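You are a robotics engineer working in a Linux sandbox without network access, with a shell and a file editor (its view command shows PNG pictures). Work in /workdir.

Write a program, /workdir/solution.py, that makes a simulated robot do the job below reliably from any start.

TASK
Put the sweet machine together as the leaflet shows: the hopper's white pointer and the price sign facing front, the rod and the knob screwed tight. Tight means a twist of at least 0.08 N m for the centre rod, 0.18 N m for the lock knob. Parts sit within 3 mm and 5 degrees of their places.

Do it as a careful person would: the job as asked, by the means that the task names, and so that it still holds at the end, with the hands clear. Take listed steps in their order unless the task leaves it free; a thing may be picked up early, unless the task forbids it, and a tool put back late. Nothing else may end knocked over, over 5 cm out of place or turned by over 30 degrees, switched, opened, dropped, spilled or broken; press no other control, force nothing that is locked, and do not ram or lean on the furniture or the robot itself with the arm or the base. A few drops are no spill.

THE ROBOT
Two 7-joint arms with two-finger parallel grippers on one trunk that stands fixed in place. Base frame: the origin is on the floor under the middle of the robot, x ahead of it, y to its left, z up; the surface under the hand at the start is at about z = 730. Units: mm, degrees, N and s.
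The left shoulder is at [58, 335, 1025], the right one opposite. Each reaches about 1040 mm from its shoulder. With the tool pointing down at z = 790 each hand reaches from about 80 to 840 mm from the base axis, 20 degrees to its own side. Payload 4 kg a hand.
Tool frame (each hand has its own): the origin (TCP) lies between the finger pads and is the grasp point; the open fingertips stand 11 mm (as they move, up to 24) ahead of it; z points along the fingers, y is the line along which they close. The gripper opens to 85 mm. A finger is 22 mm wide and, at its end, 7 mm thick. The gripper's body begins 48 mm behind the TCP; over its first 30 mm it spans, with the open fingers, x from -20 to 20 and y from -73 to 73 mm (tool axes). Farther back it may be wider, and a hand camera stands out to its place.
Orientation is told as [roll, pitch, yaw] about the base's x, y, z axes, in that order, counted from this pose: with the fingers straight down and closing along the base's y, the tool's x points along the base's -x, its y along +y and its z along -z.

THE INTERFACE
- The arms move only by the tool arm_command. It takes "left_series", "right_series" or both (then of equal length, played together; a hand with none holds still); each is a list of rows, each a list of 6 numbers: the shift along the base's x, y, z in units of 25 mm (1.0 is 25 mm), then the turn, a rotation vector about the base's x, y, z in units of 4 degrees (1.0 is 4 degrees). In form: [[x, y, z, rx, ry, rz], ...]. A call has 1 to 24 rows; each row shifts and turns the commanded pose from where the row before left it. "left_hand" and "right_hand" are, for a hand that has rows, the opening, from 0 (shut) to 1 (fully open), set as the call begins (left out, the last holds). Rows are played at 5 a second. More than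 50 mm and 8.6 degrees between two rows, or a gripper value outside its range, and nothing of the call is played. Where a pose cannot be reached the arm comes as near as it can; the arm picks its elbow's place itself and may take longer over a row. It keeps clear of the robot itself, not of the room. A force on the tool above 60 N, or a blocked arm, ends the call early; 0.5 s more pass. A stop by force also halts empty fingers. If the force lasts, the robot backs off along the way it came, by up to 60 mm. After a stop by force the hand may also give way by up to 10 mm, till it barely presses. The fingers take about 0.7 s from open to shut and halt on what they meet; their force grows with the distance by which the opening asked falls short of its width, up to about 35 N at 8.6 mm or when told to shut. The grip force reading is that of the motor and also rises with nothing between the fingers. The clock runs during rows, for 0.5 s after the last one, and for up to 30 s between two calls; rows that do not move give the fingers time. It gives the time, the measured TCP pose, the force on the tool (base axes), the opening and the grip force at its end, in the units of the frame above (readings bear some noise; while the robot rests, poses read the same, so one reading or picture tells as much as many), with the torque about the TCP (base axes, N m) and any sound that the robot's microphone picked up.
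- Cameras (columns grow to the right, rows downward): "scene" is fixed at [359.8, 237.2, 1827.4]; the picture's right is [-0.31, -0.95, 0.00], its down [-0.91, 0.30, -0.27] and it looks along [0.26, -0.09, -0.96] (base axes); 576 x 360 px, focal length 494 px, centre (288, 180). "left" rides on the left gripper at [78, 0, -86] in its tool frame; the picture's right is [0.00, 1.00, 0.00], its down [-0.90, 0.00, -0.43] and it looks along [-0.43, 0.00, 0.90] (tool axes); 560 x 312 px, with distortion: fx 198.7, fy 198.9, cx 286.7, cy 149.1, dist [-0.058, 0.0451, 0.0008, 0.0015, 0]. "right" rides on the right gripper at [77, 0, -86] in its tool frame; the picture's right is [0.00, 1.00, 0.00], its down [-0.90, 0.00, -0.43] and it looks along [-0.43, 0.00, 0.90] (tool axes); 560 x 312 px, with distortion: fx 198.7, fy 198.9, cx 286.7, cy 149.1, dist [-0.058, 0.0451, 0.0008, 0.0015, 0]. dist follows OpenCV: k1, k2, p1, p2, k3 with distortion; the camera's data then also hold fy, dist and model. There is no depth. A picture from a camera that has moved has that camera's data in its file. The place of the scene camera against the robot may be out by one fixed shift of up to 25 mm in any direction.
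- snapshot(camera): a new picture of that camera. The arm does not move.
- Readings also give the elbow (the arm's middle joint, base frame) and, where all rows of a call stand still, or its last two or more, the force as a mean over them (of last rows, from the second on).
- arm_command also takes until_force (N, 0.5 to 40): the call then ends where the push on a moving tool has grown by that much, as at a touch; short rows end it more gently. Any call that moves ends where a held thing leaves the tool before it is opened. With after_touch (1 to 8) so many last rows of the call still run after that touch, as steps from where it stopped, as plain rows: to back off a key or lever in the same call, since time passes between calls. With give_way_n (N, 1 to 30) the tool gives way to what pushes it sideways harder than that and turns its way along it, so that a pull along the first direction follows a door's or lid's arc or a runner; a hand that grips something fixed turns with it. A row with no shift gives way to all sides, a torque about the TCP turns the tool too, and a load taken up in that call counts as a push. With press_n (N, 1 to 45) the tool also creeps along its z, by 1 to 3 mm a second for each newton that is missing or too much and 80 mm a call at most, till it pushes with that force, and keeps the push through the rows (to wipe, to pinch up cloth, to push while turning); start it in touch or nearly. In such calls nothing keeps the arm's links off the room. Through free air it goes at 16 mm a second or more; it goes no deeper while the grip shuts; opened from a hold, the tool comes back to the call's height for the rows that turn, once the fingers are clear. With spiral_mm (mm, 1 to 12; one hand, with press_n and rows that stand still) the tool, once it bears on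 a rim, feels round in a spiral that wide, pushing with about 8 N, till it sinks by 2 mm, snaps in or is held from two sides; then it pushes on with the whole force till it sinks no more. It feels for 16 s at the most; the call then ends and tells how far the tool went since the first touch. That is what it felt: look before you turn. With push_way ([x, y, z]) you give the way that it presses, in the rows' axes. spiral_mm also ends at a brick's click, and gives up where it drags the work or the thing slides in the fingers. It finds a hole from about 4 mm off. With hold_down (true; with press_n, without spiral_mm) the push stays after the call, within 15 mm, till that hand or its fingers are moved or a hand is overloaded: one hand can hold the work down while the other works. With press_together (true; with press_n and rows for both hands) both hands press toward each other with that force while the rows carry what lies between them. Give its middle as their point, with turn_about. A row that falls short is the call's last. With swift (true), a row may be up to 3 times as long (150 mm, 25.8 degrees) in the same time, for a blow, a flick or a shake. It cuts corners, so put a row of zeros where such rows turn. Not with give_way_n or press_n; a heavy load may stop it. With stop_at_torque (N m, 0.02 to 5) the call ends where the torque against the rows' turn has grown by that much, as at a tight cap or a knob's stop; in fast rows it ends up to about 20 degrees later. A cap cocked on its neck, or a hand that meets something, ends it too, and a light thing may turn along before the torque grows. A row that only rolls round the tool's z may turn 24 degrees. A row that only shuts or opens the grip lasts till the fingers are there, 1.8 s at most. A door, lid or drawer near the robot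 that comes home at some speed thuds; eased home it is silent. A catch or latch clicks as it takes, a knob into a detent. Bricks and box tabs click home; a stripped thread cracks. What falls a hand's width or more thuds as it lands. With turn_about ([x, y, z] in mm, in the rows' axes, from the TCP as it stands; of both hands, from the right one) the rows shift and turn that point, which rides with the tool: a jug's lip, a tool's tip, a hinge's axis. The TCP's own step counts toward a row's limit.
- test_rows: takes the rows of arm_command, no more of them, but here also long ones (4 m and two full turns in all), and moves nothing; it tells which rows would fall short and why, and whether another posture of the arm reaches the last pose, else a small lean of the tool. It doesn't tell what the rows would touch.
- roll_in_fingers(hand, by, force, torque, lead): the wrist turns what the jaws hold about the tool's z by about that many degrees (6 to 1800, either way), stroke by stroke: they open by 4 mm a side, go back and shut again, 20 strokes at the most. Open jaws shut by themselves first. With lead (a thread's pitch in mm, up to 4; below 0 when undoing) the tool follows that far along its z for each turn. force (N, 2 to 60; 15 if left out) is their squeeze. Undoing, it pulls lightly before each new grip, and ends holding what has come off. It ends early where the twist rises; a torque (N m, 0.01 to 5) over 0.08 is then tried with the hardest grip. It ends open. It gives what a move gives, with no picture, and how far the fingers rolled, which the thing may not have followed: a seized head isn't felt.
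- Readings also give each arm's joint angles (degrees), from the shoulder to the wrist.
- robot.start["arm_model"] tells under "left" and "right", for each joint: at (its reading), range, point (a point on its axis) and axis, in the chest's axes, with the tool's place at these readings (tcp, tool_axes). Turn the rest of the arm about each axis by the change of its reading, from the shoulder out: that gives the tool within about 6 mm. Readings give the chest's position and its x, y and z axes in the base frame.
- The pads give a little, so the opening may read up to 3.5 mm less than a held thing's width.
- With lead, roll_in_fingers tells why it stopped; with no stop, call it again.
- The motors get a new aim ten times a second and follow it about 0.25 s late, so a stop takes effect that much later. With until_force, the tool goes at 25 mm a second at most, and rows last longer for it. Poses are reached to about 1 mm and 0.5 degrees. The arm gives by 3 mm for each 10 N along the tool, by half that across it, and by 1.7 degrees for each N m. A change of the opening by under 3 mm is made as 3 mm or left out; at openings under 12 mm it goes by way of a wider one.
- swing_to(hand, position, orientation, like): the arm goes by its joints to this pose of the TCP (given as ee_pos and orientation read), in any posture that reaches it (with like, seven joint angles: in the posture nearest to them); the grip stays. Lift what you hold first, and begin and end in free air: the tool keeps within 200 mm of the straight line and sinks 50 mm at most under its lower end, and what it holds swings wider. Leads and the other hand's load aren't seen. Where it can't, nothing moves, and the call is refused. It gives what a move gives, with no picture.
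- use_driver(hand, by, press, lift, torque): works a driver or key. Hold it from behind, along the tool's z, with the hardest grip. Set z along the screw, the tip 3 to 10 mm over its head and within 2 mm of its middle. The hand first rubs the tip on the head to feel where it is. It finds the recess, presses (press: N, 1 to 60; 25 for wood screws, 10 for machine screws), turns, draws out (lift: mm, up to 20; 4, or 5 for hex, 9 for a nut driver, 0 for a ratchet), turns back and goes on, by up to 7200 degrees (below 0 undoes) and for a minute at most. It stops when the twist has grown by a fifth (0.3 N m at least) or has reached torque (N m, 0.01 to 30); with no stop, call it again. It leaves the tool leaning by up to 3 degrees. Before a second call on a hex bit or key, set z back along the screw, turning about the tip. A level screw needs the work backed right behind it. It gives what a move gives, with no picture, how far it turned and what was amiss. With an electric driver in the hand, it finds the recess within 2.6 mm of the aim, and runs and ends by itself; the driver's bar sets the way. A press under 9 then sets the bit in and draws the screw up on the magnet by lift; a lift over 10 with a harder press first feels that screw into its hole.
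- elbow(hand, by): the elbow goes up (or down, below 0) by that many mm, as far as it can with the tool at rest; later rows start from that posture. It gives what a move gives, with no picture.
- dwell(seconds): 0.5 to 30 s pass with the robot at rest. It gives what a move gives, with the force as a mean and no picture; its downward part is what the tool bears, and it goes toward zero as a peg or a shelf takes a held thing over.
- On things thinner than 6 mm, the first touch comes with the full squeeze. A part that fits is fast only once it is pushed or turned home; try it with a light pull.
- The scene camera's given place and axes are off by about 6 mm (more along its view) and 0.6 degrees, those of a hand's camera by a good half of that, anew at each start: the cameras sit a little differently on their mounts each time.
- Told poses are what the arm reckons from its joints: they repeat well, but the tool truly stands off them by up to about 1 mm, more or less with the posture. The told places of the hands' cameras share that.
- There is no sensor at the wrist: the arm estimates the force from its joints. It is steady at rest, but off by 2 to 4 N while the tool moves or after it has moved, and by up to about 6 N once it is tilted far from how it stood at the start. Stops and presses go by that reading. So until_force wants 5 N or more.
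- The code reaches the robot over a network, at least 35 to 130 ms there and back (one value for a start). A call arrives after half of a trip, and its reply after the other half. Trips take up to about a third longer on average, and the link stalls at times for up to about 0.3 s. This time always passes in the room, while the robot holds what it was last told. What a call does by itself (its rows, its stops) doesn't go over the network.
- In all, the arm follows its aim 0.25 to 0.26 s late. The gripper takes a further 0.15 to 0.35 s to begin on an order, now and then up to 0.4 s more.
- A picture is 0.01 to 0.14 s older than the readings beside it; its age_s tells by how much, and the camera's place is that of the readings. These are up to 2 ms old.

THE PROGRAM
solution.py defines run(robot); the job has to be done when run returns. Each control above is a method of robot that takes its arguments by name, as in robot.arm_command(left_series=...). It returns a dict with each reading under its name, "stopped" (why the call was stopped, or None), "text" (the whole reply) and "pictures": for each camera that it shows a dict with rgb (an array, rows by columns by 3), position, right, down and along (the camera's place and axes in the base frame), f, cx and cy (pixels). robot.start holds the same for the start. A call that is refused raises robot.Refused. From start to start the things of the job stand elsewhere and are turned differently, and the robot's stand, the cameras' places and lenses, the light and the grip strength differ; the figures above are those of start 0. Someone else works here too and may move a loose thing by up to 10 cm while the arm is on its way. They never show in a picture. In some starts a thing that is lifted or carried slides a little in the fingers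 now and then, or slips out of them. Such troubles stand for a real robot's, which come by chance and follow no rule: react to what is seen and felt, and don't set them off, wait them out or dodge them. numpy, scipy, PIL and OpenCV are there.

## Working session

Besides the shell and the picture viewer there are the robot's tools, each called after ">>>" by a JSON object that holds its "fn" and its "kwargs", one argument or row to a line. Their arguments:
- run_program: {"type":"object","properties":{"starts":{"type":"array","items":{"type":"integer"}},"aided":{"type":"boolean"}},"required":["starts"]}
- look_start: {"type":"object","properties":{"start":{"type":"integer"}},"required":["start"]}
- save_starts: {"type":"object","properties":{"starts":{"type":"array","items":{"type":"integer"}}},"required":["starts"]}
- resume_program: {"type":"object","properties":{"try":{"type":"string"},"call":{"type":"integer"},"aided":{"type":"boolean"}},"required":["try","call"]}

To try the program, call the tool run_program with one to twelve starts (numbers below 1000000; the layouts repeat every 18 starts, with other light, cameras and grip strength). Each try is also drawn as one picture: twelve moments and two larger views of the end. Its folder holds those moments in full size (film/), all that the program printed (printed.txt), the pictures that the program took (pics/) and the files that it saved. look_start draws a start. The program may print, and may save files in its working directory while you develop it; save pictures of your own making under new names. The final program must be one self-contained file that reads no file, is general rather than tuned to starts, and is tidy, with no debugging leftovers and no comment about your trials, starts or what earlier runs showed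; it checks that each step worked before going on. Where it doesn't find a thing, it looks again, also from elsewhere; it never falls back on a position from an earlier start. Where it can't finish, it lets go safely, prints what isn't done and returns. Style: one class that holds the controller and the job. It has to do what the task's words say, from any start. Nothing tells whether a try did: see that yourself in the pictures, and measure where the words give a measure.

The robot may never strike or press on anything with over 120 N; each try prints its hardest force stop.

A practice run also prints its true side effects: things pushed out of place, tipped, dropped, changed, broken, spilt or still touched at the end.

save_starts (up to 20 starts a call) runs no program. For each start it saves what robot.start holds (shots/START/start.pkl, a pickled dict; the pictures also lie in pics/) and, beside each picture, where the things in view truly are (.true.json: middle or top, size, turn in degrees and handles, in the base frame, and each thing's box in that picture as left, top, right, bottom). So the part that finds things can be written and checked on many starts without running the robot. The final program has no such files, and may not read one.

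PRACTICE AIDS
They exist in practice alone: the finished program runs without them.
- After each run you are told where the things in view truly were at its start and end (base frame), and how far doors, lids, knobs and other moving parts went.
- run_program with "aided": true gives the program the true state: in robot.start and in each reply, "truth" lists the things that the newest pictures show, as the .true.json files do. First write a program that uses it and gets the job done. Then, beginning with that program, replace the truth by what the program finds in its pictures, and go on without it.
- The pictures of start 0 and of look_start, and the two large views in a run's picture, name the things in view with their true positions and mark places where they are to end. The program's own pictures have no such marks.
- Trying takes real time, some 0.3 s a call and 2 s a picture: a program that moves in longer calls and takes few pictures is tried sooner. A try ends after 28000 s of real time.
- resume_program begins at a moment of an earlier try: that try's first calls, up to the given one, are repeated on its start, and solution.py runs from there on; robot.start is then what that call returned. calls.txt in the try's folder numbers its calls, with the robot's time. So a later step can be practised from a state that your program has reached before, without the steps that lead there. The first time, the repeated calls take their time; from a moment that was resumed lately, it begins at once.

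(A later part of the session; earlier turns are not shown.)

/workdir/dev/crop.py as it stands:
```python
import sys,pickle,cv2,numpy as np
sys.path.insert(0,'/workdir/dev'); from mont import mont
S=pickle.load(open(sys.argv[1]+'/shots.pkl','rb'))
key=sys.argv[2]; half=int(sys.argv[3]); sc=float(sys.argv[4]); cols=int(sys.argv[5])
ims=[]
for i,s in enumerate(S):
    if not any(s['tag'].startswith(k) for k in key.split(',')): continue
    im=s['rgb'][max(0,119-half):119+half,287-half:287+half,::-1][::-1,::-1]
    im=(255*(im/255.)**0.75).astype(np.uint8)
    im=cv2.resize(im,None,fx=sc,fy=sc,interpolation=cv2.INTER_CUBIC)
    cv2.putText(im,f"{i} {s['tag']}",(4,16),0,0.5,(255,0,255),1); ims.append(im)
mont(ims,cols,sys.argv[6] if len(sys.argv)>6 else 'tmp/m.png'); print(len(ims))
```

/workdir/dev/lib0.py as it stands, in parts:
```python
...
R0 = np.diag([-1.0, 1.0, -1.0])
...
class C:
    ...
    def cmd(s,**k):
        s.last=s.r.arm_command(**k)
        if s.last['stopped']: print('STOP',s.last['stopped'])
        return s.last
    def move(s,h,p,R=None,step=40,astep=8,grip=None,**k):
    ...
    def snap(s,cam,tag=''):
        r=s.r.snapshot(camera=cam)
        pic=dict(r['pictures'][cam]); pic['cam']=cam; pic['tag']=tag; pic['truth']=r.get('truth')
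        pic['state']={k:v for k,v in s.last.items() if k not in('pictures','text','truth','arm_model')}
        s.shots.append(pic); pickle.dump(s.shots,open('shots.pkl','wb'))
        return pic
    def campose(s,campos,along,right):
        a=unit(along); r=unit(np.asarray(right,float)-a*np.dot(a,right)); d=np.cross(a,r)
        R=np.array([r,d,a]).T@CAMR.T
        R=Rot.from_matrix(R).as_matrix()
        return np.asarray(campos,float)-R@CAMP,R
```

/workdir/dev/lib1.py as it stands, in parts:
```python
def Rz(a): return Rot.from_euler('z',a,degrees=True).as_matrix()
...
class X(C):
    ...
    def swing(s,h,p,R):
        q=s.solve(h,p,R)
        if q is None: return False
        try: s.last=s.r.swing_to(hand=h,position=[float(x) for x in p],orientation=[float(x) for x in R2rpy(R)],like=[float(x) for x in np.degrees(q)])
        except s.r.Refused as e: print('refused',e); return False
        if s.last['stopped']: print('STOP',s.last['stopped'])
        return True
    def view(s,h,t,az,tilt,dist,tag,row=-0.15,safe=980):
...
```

View /workdir/tmp/a.png

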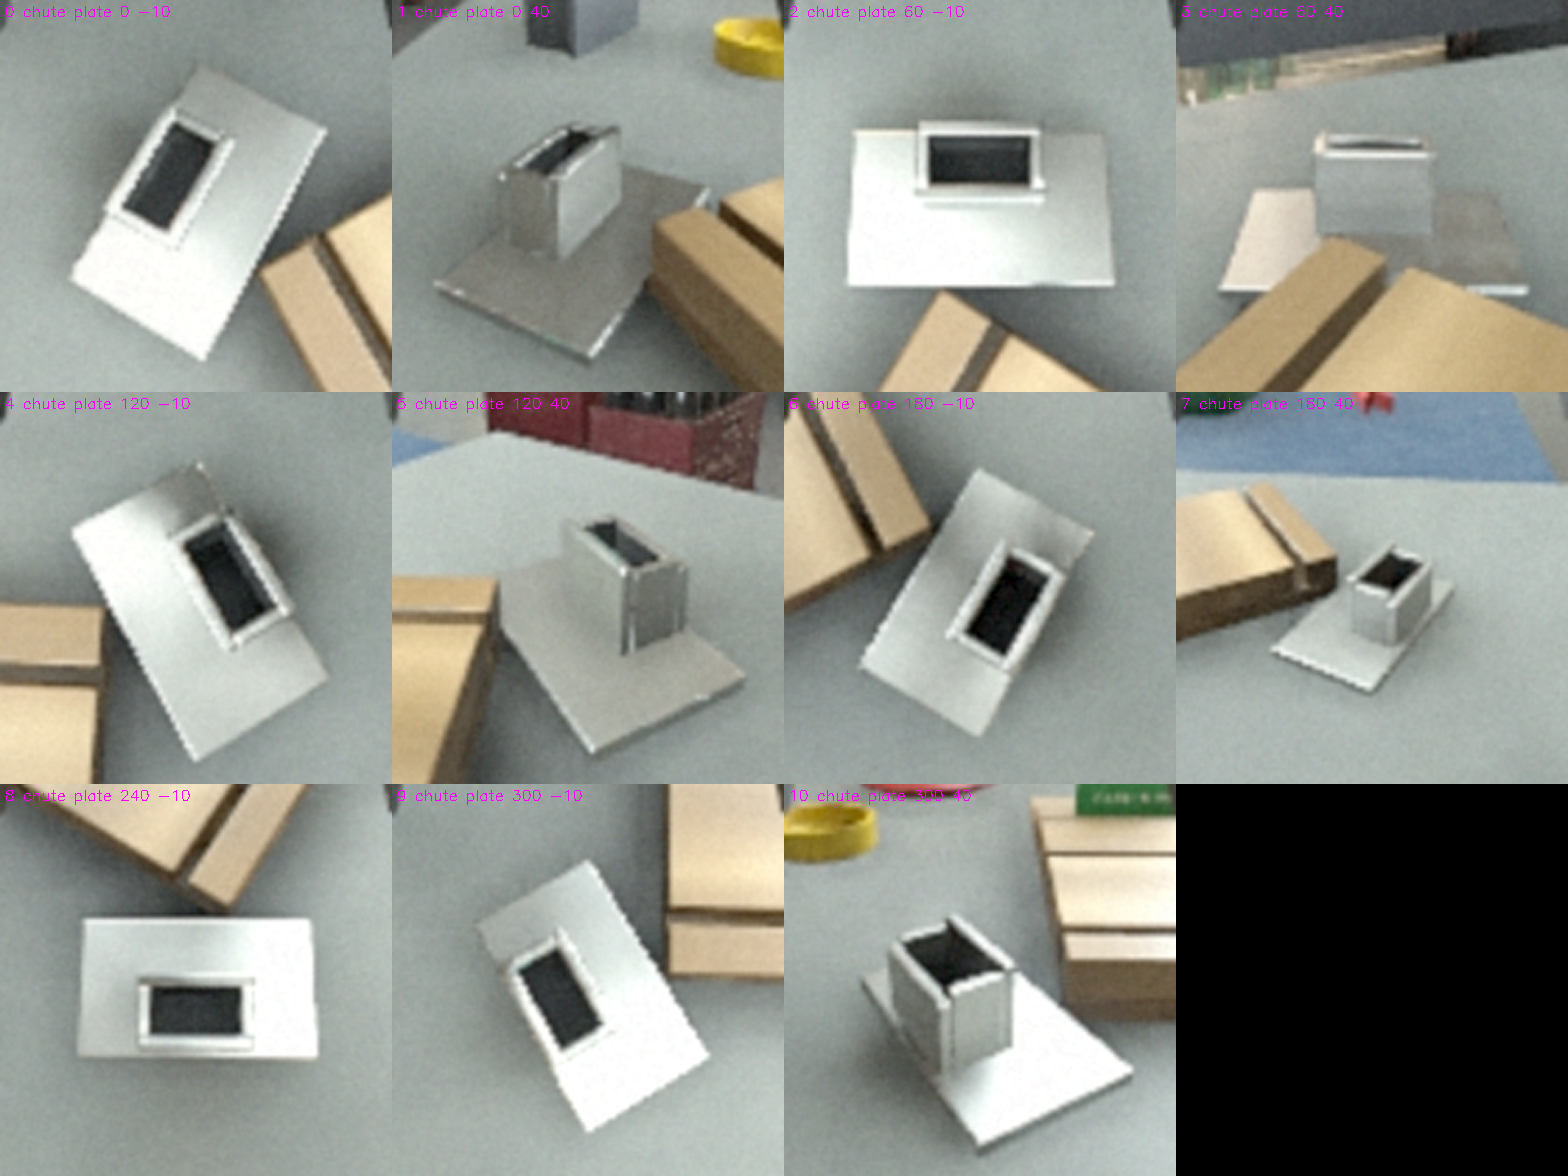

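View /workdir/tmp/b.png

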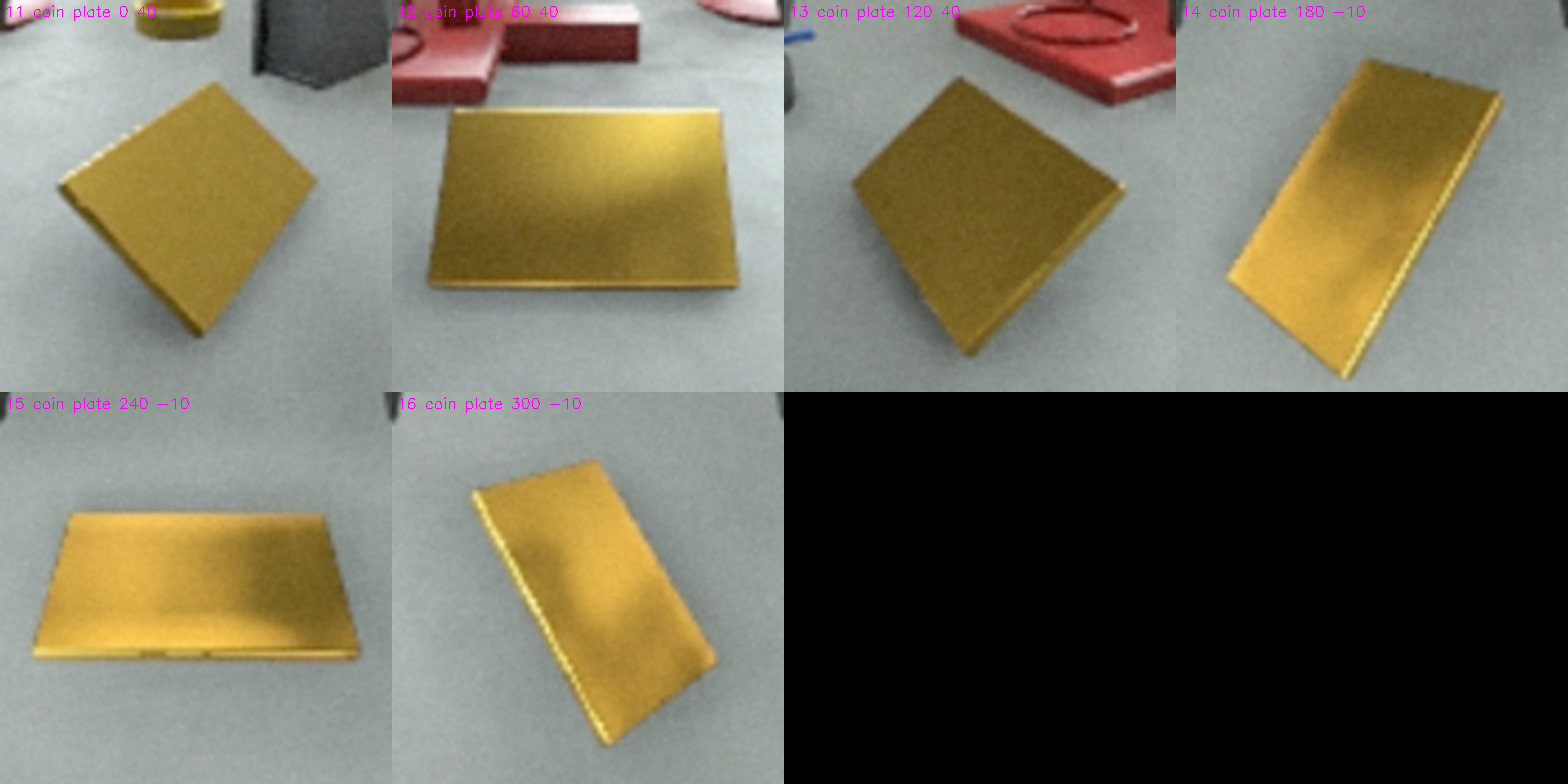

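```bash
cd /workdir; python3 dev/crop.py runs/006_start4 "coin box" 90 2.1 4 tmp/a.png; python3 dev/crop.py runs/006_start4 "sweet" 119 2.3 3 tmp/b.png
```

```text
9
10
```

View /workdir/tmp/a.png

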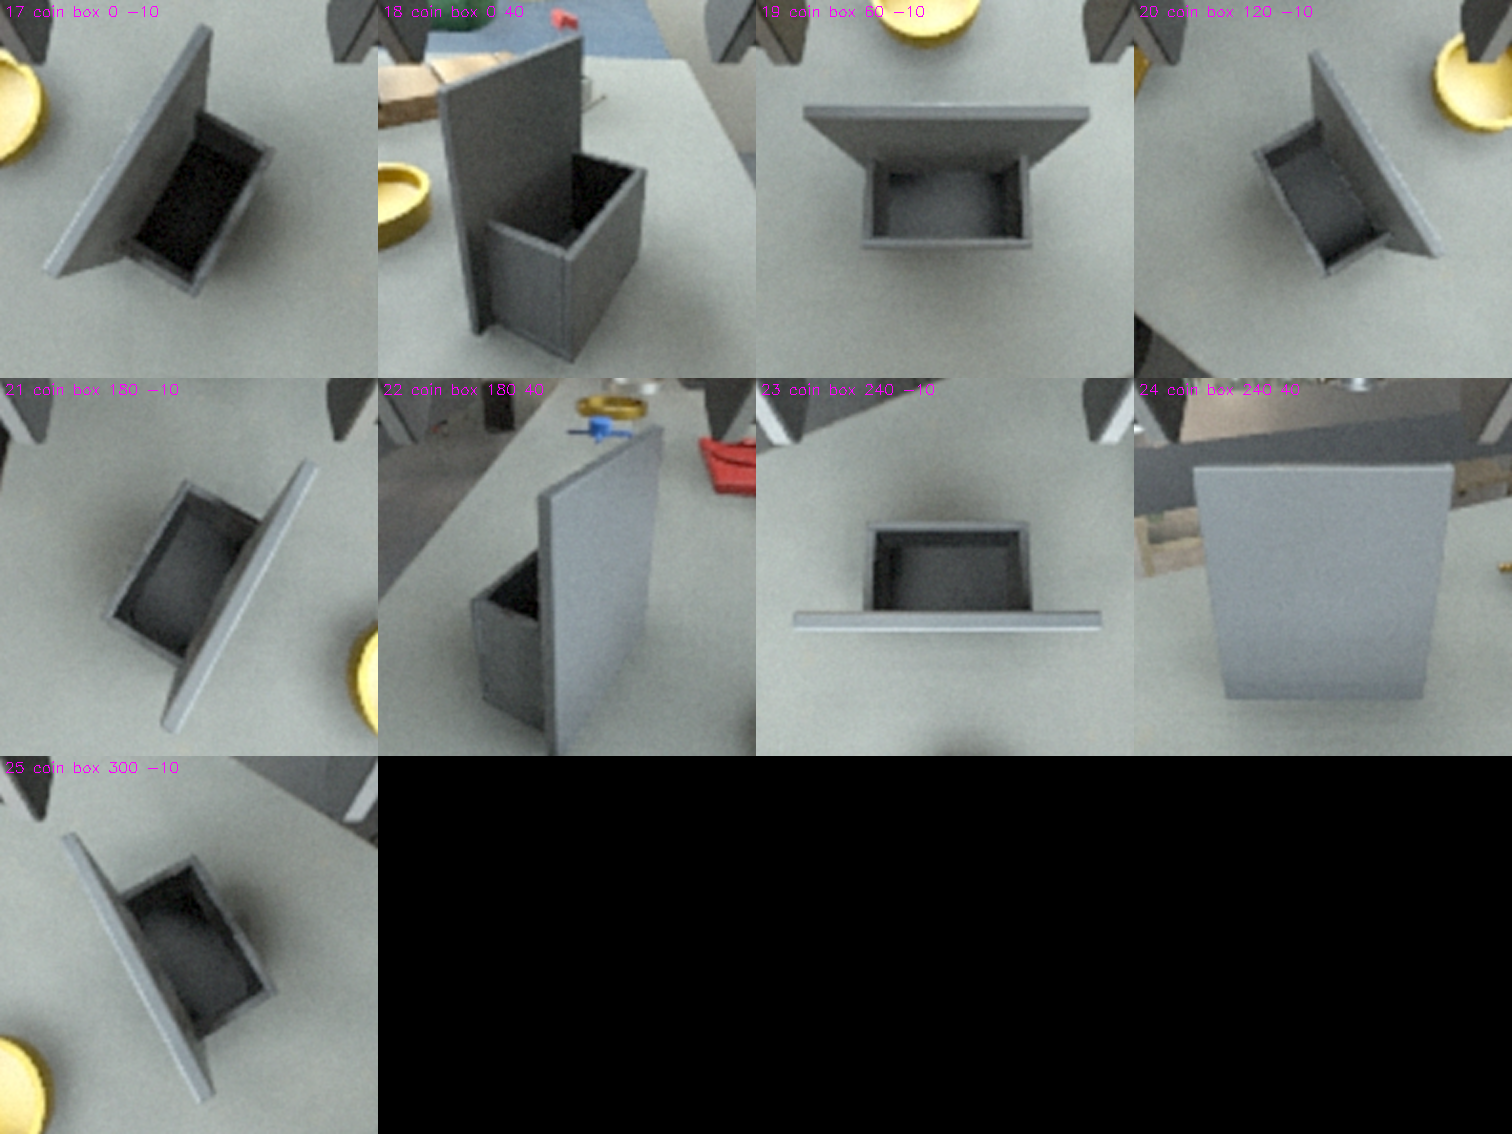

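View /workdir/tmp/b.png

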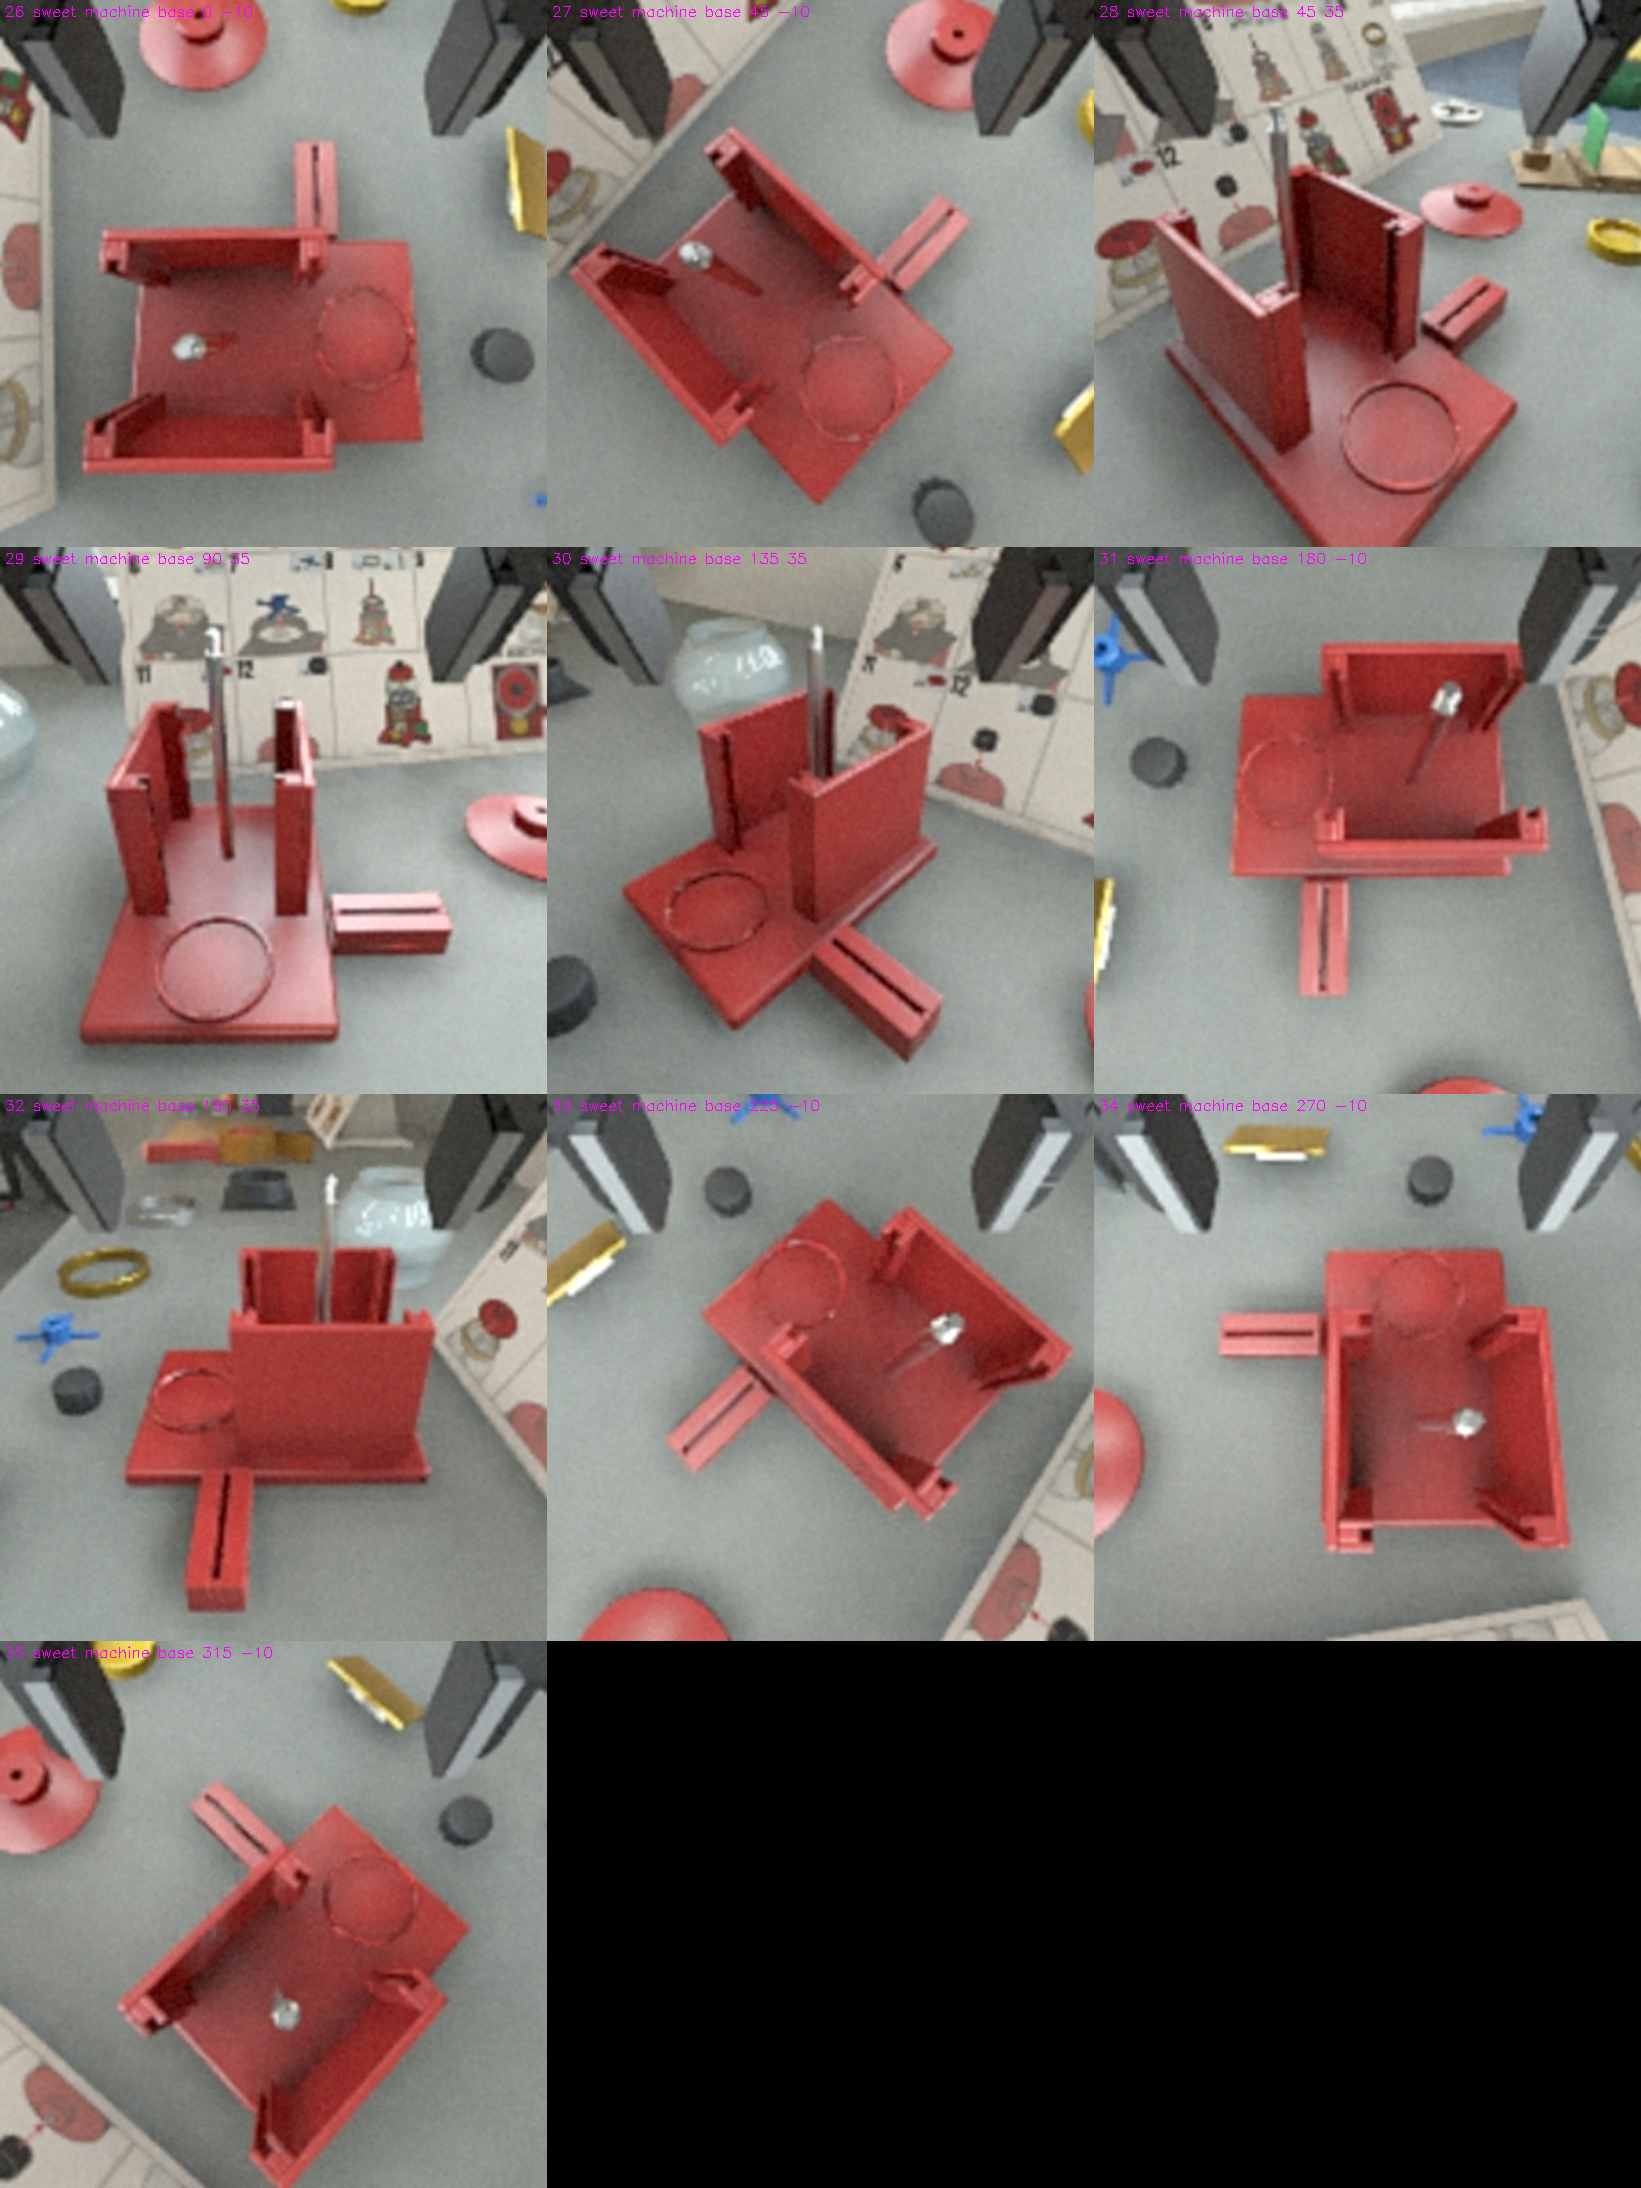

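```bash
cd /workdir; cat > dev/e4.py <<'E'
def run(robot):
    c=X(robot)
    T=c.T
    c.move('left',[350,450,1050])
    def orbit(h,n,azs,dist=125,tilts=(-10,50),dz=0,t=None):
        for az in azs:
            for tilt in tilts:
                c.view(h,np.array(T[n]['centre'])+[0,0,dz] if t is None else t,az,tilt,dist,f'{n} {az} {tilt}')
    orbit('right','coin plate',[5,95,185,275,50],115)
    orbit('right','chute plate',[68,158,248,338],115)
    orbit('right','catch dish',[0,90,180],115)
    orbit('right','dosing wheel',[0,70,140,270],120)
    orbit('right','domed lid',[0,70,140],120,(-10,55))
    orbit('right','price sign',[-7,83,173],125)
    orbit('right','centre rod',[-7,40,83,263],150,(0,60))
    orbit('right','parts block',[-7,83,173,263],160,(-10,40))
    c.swing('right',np.array([350,-450,1050.]),R0)
    orbit('left','stirrer',[0,90,270],115)
    orbit('left','lock knob',[0,90,270],115)
    orbit('left','small ring',[0,90,270],125)
    orbit('left','large ring',[0,90,270],125)
    orbit('left','hopper',[31,121,211,301],135,(-10,55))
    orbit('left','globe',[0,-45,90,270],170,(-10,60))
    B=T['sweet machine base']
    for k,(u,v) in enumerate([(-66,-20),(4,-20),(-66,72),(4,72)]):
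        t=np.array(B['centre'])+Rz(B['yaw'])@np.array([u,v,25])
        for az in (2,92,182,272):
            c.view('left',t,az,0,115,f'slot{k} {az}')
    c.swing('left',np.array([450,60,1050.]),R0)
    # the gripper from the other hand
    for yaw in (0,90):
      c.swing('left',np.array([450,60,1050.]),Rz(yaw)@R0)
      p,R=c.campose([450,-170,1110],[0,1,0],[0,0,1])
      p,R=c.campose([450,-170,1110],[0,1,0],[-1,0,0])
      c.swing('right',p,R)
      for g in (1,0.5,0):
        c.cmd(left_series=[[0]*6],left_hand=g)
        c.snap('right',f'grip {yaw} {g}'); c.snap('left',f'own {yaw} {g}')
E
cat dev/lib0.py dev/kin.py dev/lib1.py dev/e4.py > solution.py
```

```text
(no output)
```

>>> {"fn": "run_program", "kwargs": {
  "starts": [2],
  "aided": true
}}

```text
start 2: the program ran to its end; ended at 916 s after 353 calls; force stops 0; side effects: none; picture: runs/007_start2/film.png
truly, at the start (base frame, mm): sweet machine base middle [572.0, 54.0, 805.0], turned -178.0 degrees; coin box middle [413.0, -96.0, 770.0], turned -150.0 degrees; catch dish middle [331.0, -134.0, 737.0], turned 87.0 degrees; chute plate middle [535.0, -425.0, 739.0], turned 68.0 degrees; coin plate middle [375.0, -355.0, 738.0], turned -175.0 degrees; price sign middle [454.0, -298.0, 768.0], turned -97.0 degrees; hopper middle [605.0, 401.0, 750.0], turned 31.0 degrees; dosing wheel middle [614.0, -330.0, 741.0], turned -132.0 degrees; stirrer middle [368.0, 104.0, 738.0], turned -97.0 degrees; large ring middle [419.0, 366.0, 738.0], turned -173.0 degrees; globe middle [578.0, 227.0, 777.0], turned -78.0 degrees; small ring middle [430.0, 234.0, 737.0], turned -115.0 degrees; domed lid middle [614.0, -159.0, 743.0], turned 55.0 degrees; centre rod middle [507.0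, -304.0, 789.0], turned -97.0 degrees; lock knob middle [439.0, 101.0, 740.0], turned 84.0 degrees; parts block middle [434.0, -295.0, 743.0], turned -97.0 degrees
truly, at the end (base frame, mm): sweet machine base middle [572.0, 54.0, 805.0], turned -178.0 degrees; coin box middle [413.0, -96.0, 770.0], turned -150.0 degrees; catch dish middle [331.0, -134.0, 737.0], turned 87.0 degrees; chute plate middle [535.0, -425.0, 739.0], turned 68.0 degrees; coin plate middle [375.0, -355.0, 738.0], turned -175.0 degrees; price sign middle [454.0, -298.0, 768.0], turned -97.0 degrees; hopper middle [605.0, 401.0, 750.0], turned 31.0 degrees; stirrer middle [368.0, 104.0, 738.0], turned -97.0 degrees; large ring middle [419.0, 366.0, 738.0], turned -173.0 degrees; globe middle [578.0, 227.0, 777.0], turned -78.0 degrees; small ring middle [430.0, 234.0, 737.0], turned -115.0 degrees; domed lid middle [614.0, -159.0, 743.0], turned 55.0 degrees; centre rod middle [507.0, -304.0, 789.0], turned -97.0 degrees; lock knob middle [439.0, 101.0, 740.0], turned 84.0 degrees; leaflet middle [814.0, -4.0, 863.0], turned -88.0 degrees
short right [ 474. -300.  980.] [ 474. -301.  978.] 0.2
short left [628. 363. 980.] [626. 364. 978.] 0.2
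```

```bash
cd /workdir; python3 dev/crop.py runs/007_start2 "coin plate,chute" 65 2.5 5 tmp/a.png; python3 dev/crop.py runs/007_start2 "catch,dosing,domed" 80 2 5 tmp/b.png
```

```text
13
11
```

View /workdir/tmp/a.png

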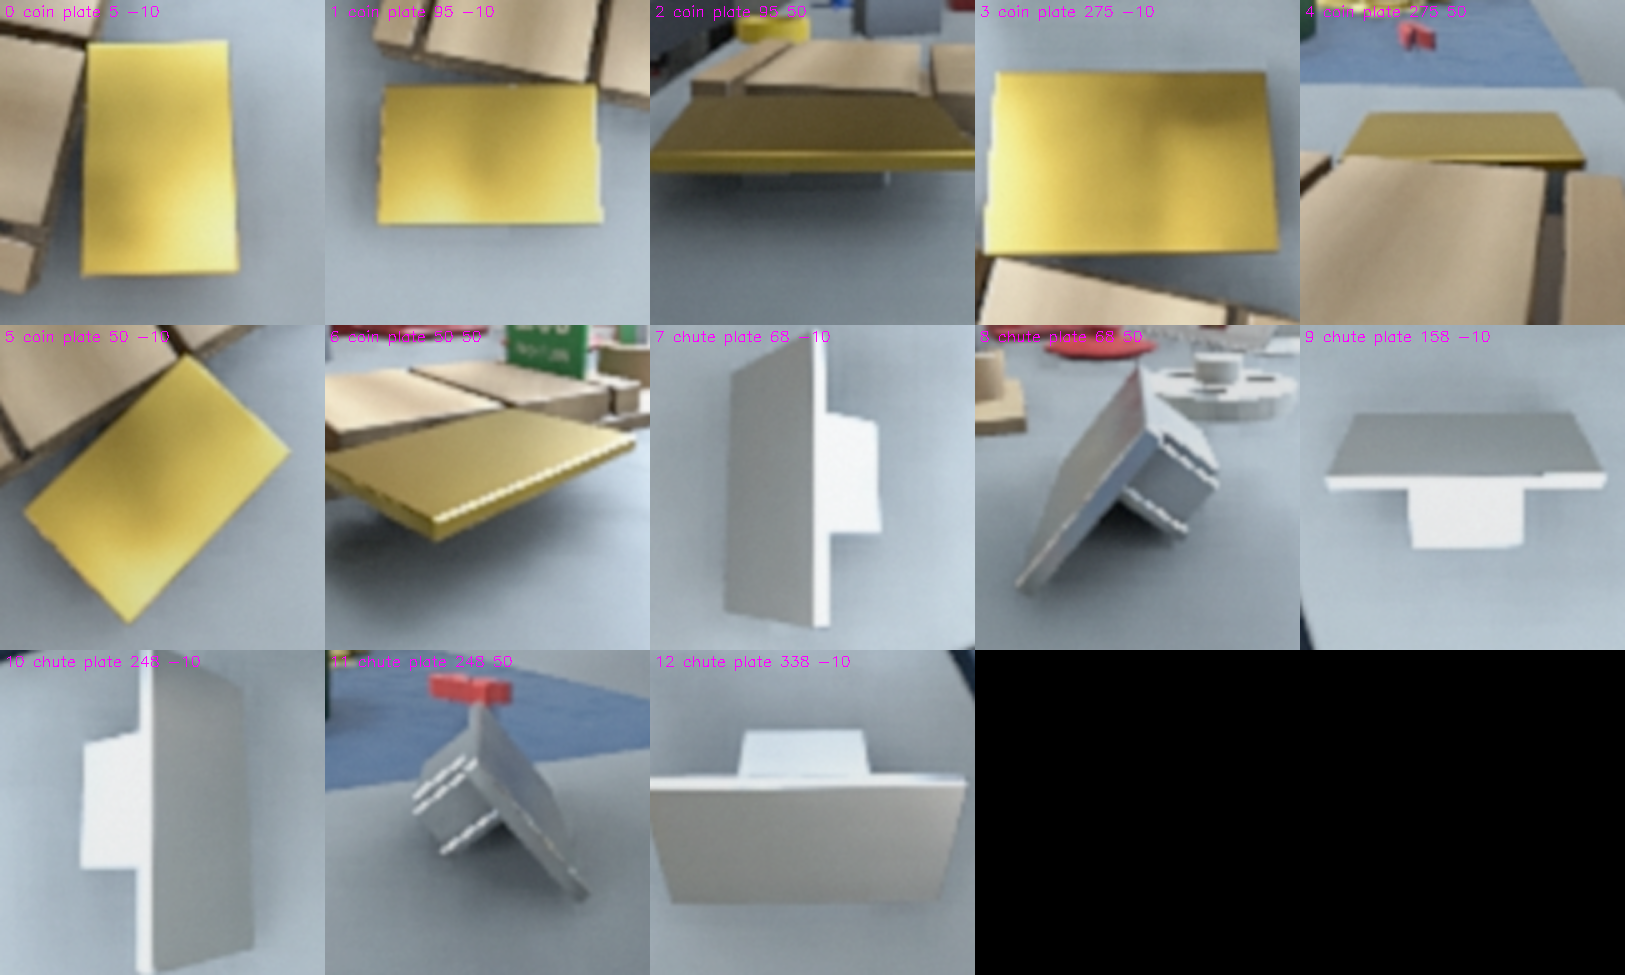

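View /workdir/tmp/b.png

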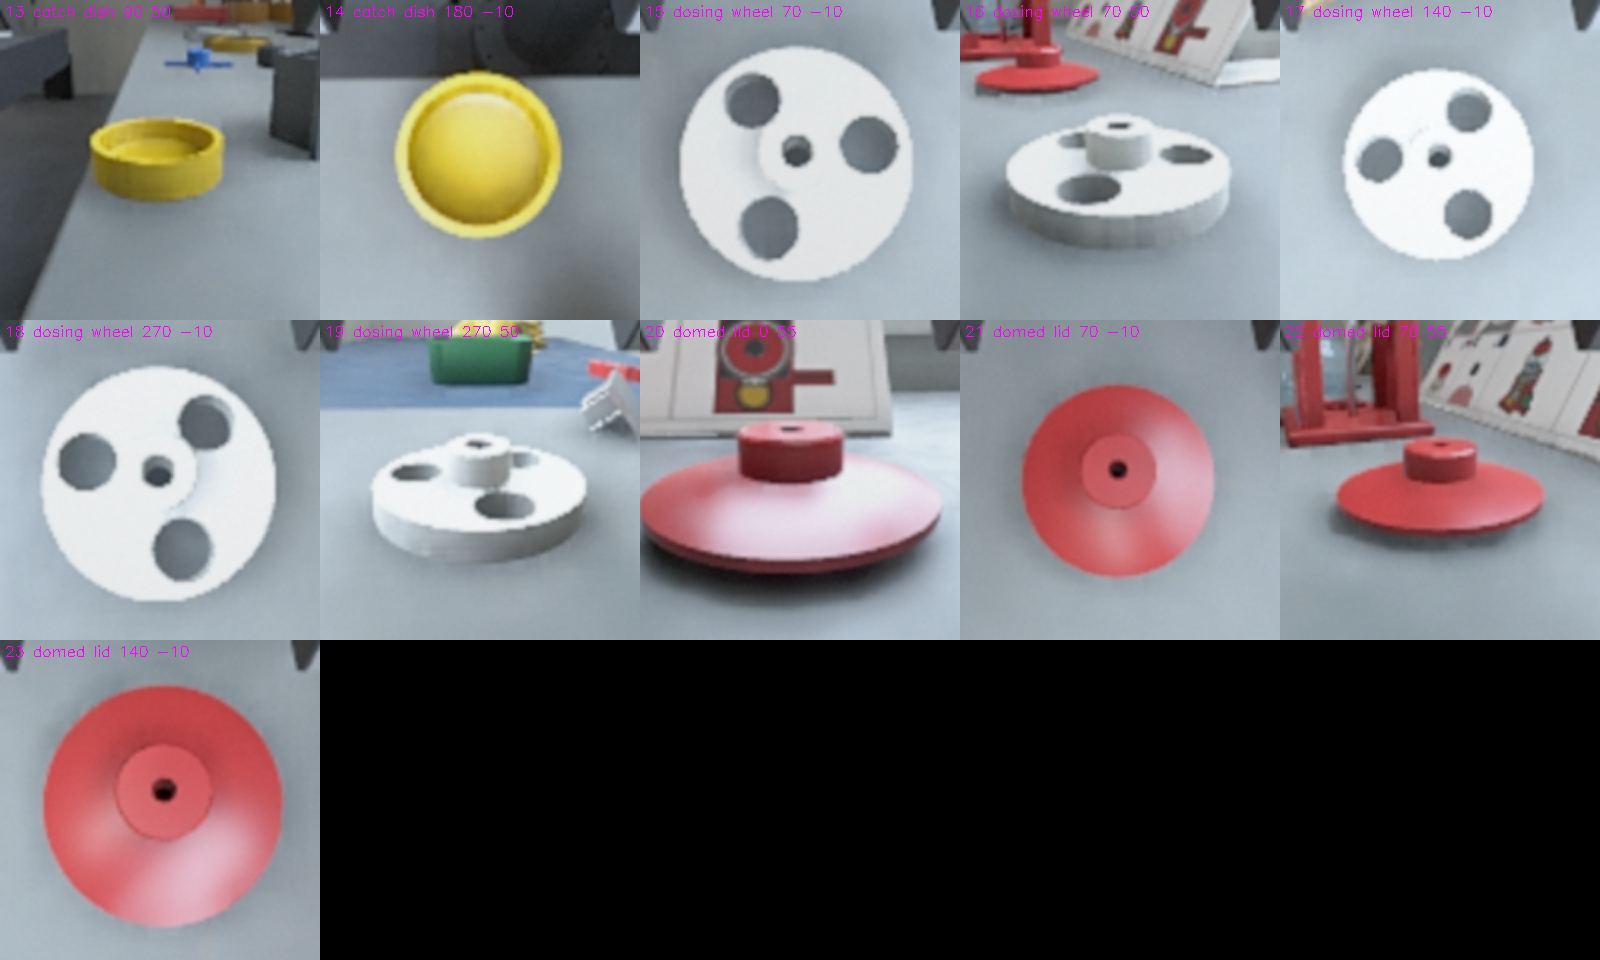

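```bash
cd /workdir; python3 dev/crop.py runs/007_start2 "price,centre,parts" 100 1.65 5 tmp/a.png; python3 dev/crop.py runs/007_start2 "stirrer,lock,small,large,hopper,globe" 100 1.35 6 tmp/b.png
```

```text
18
26
```

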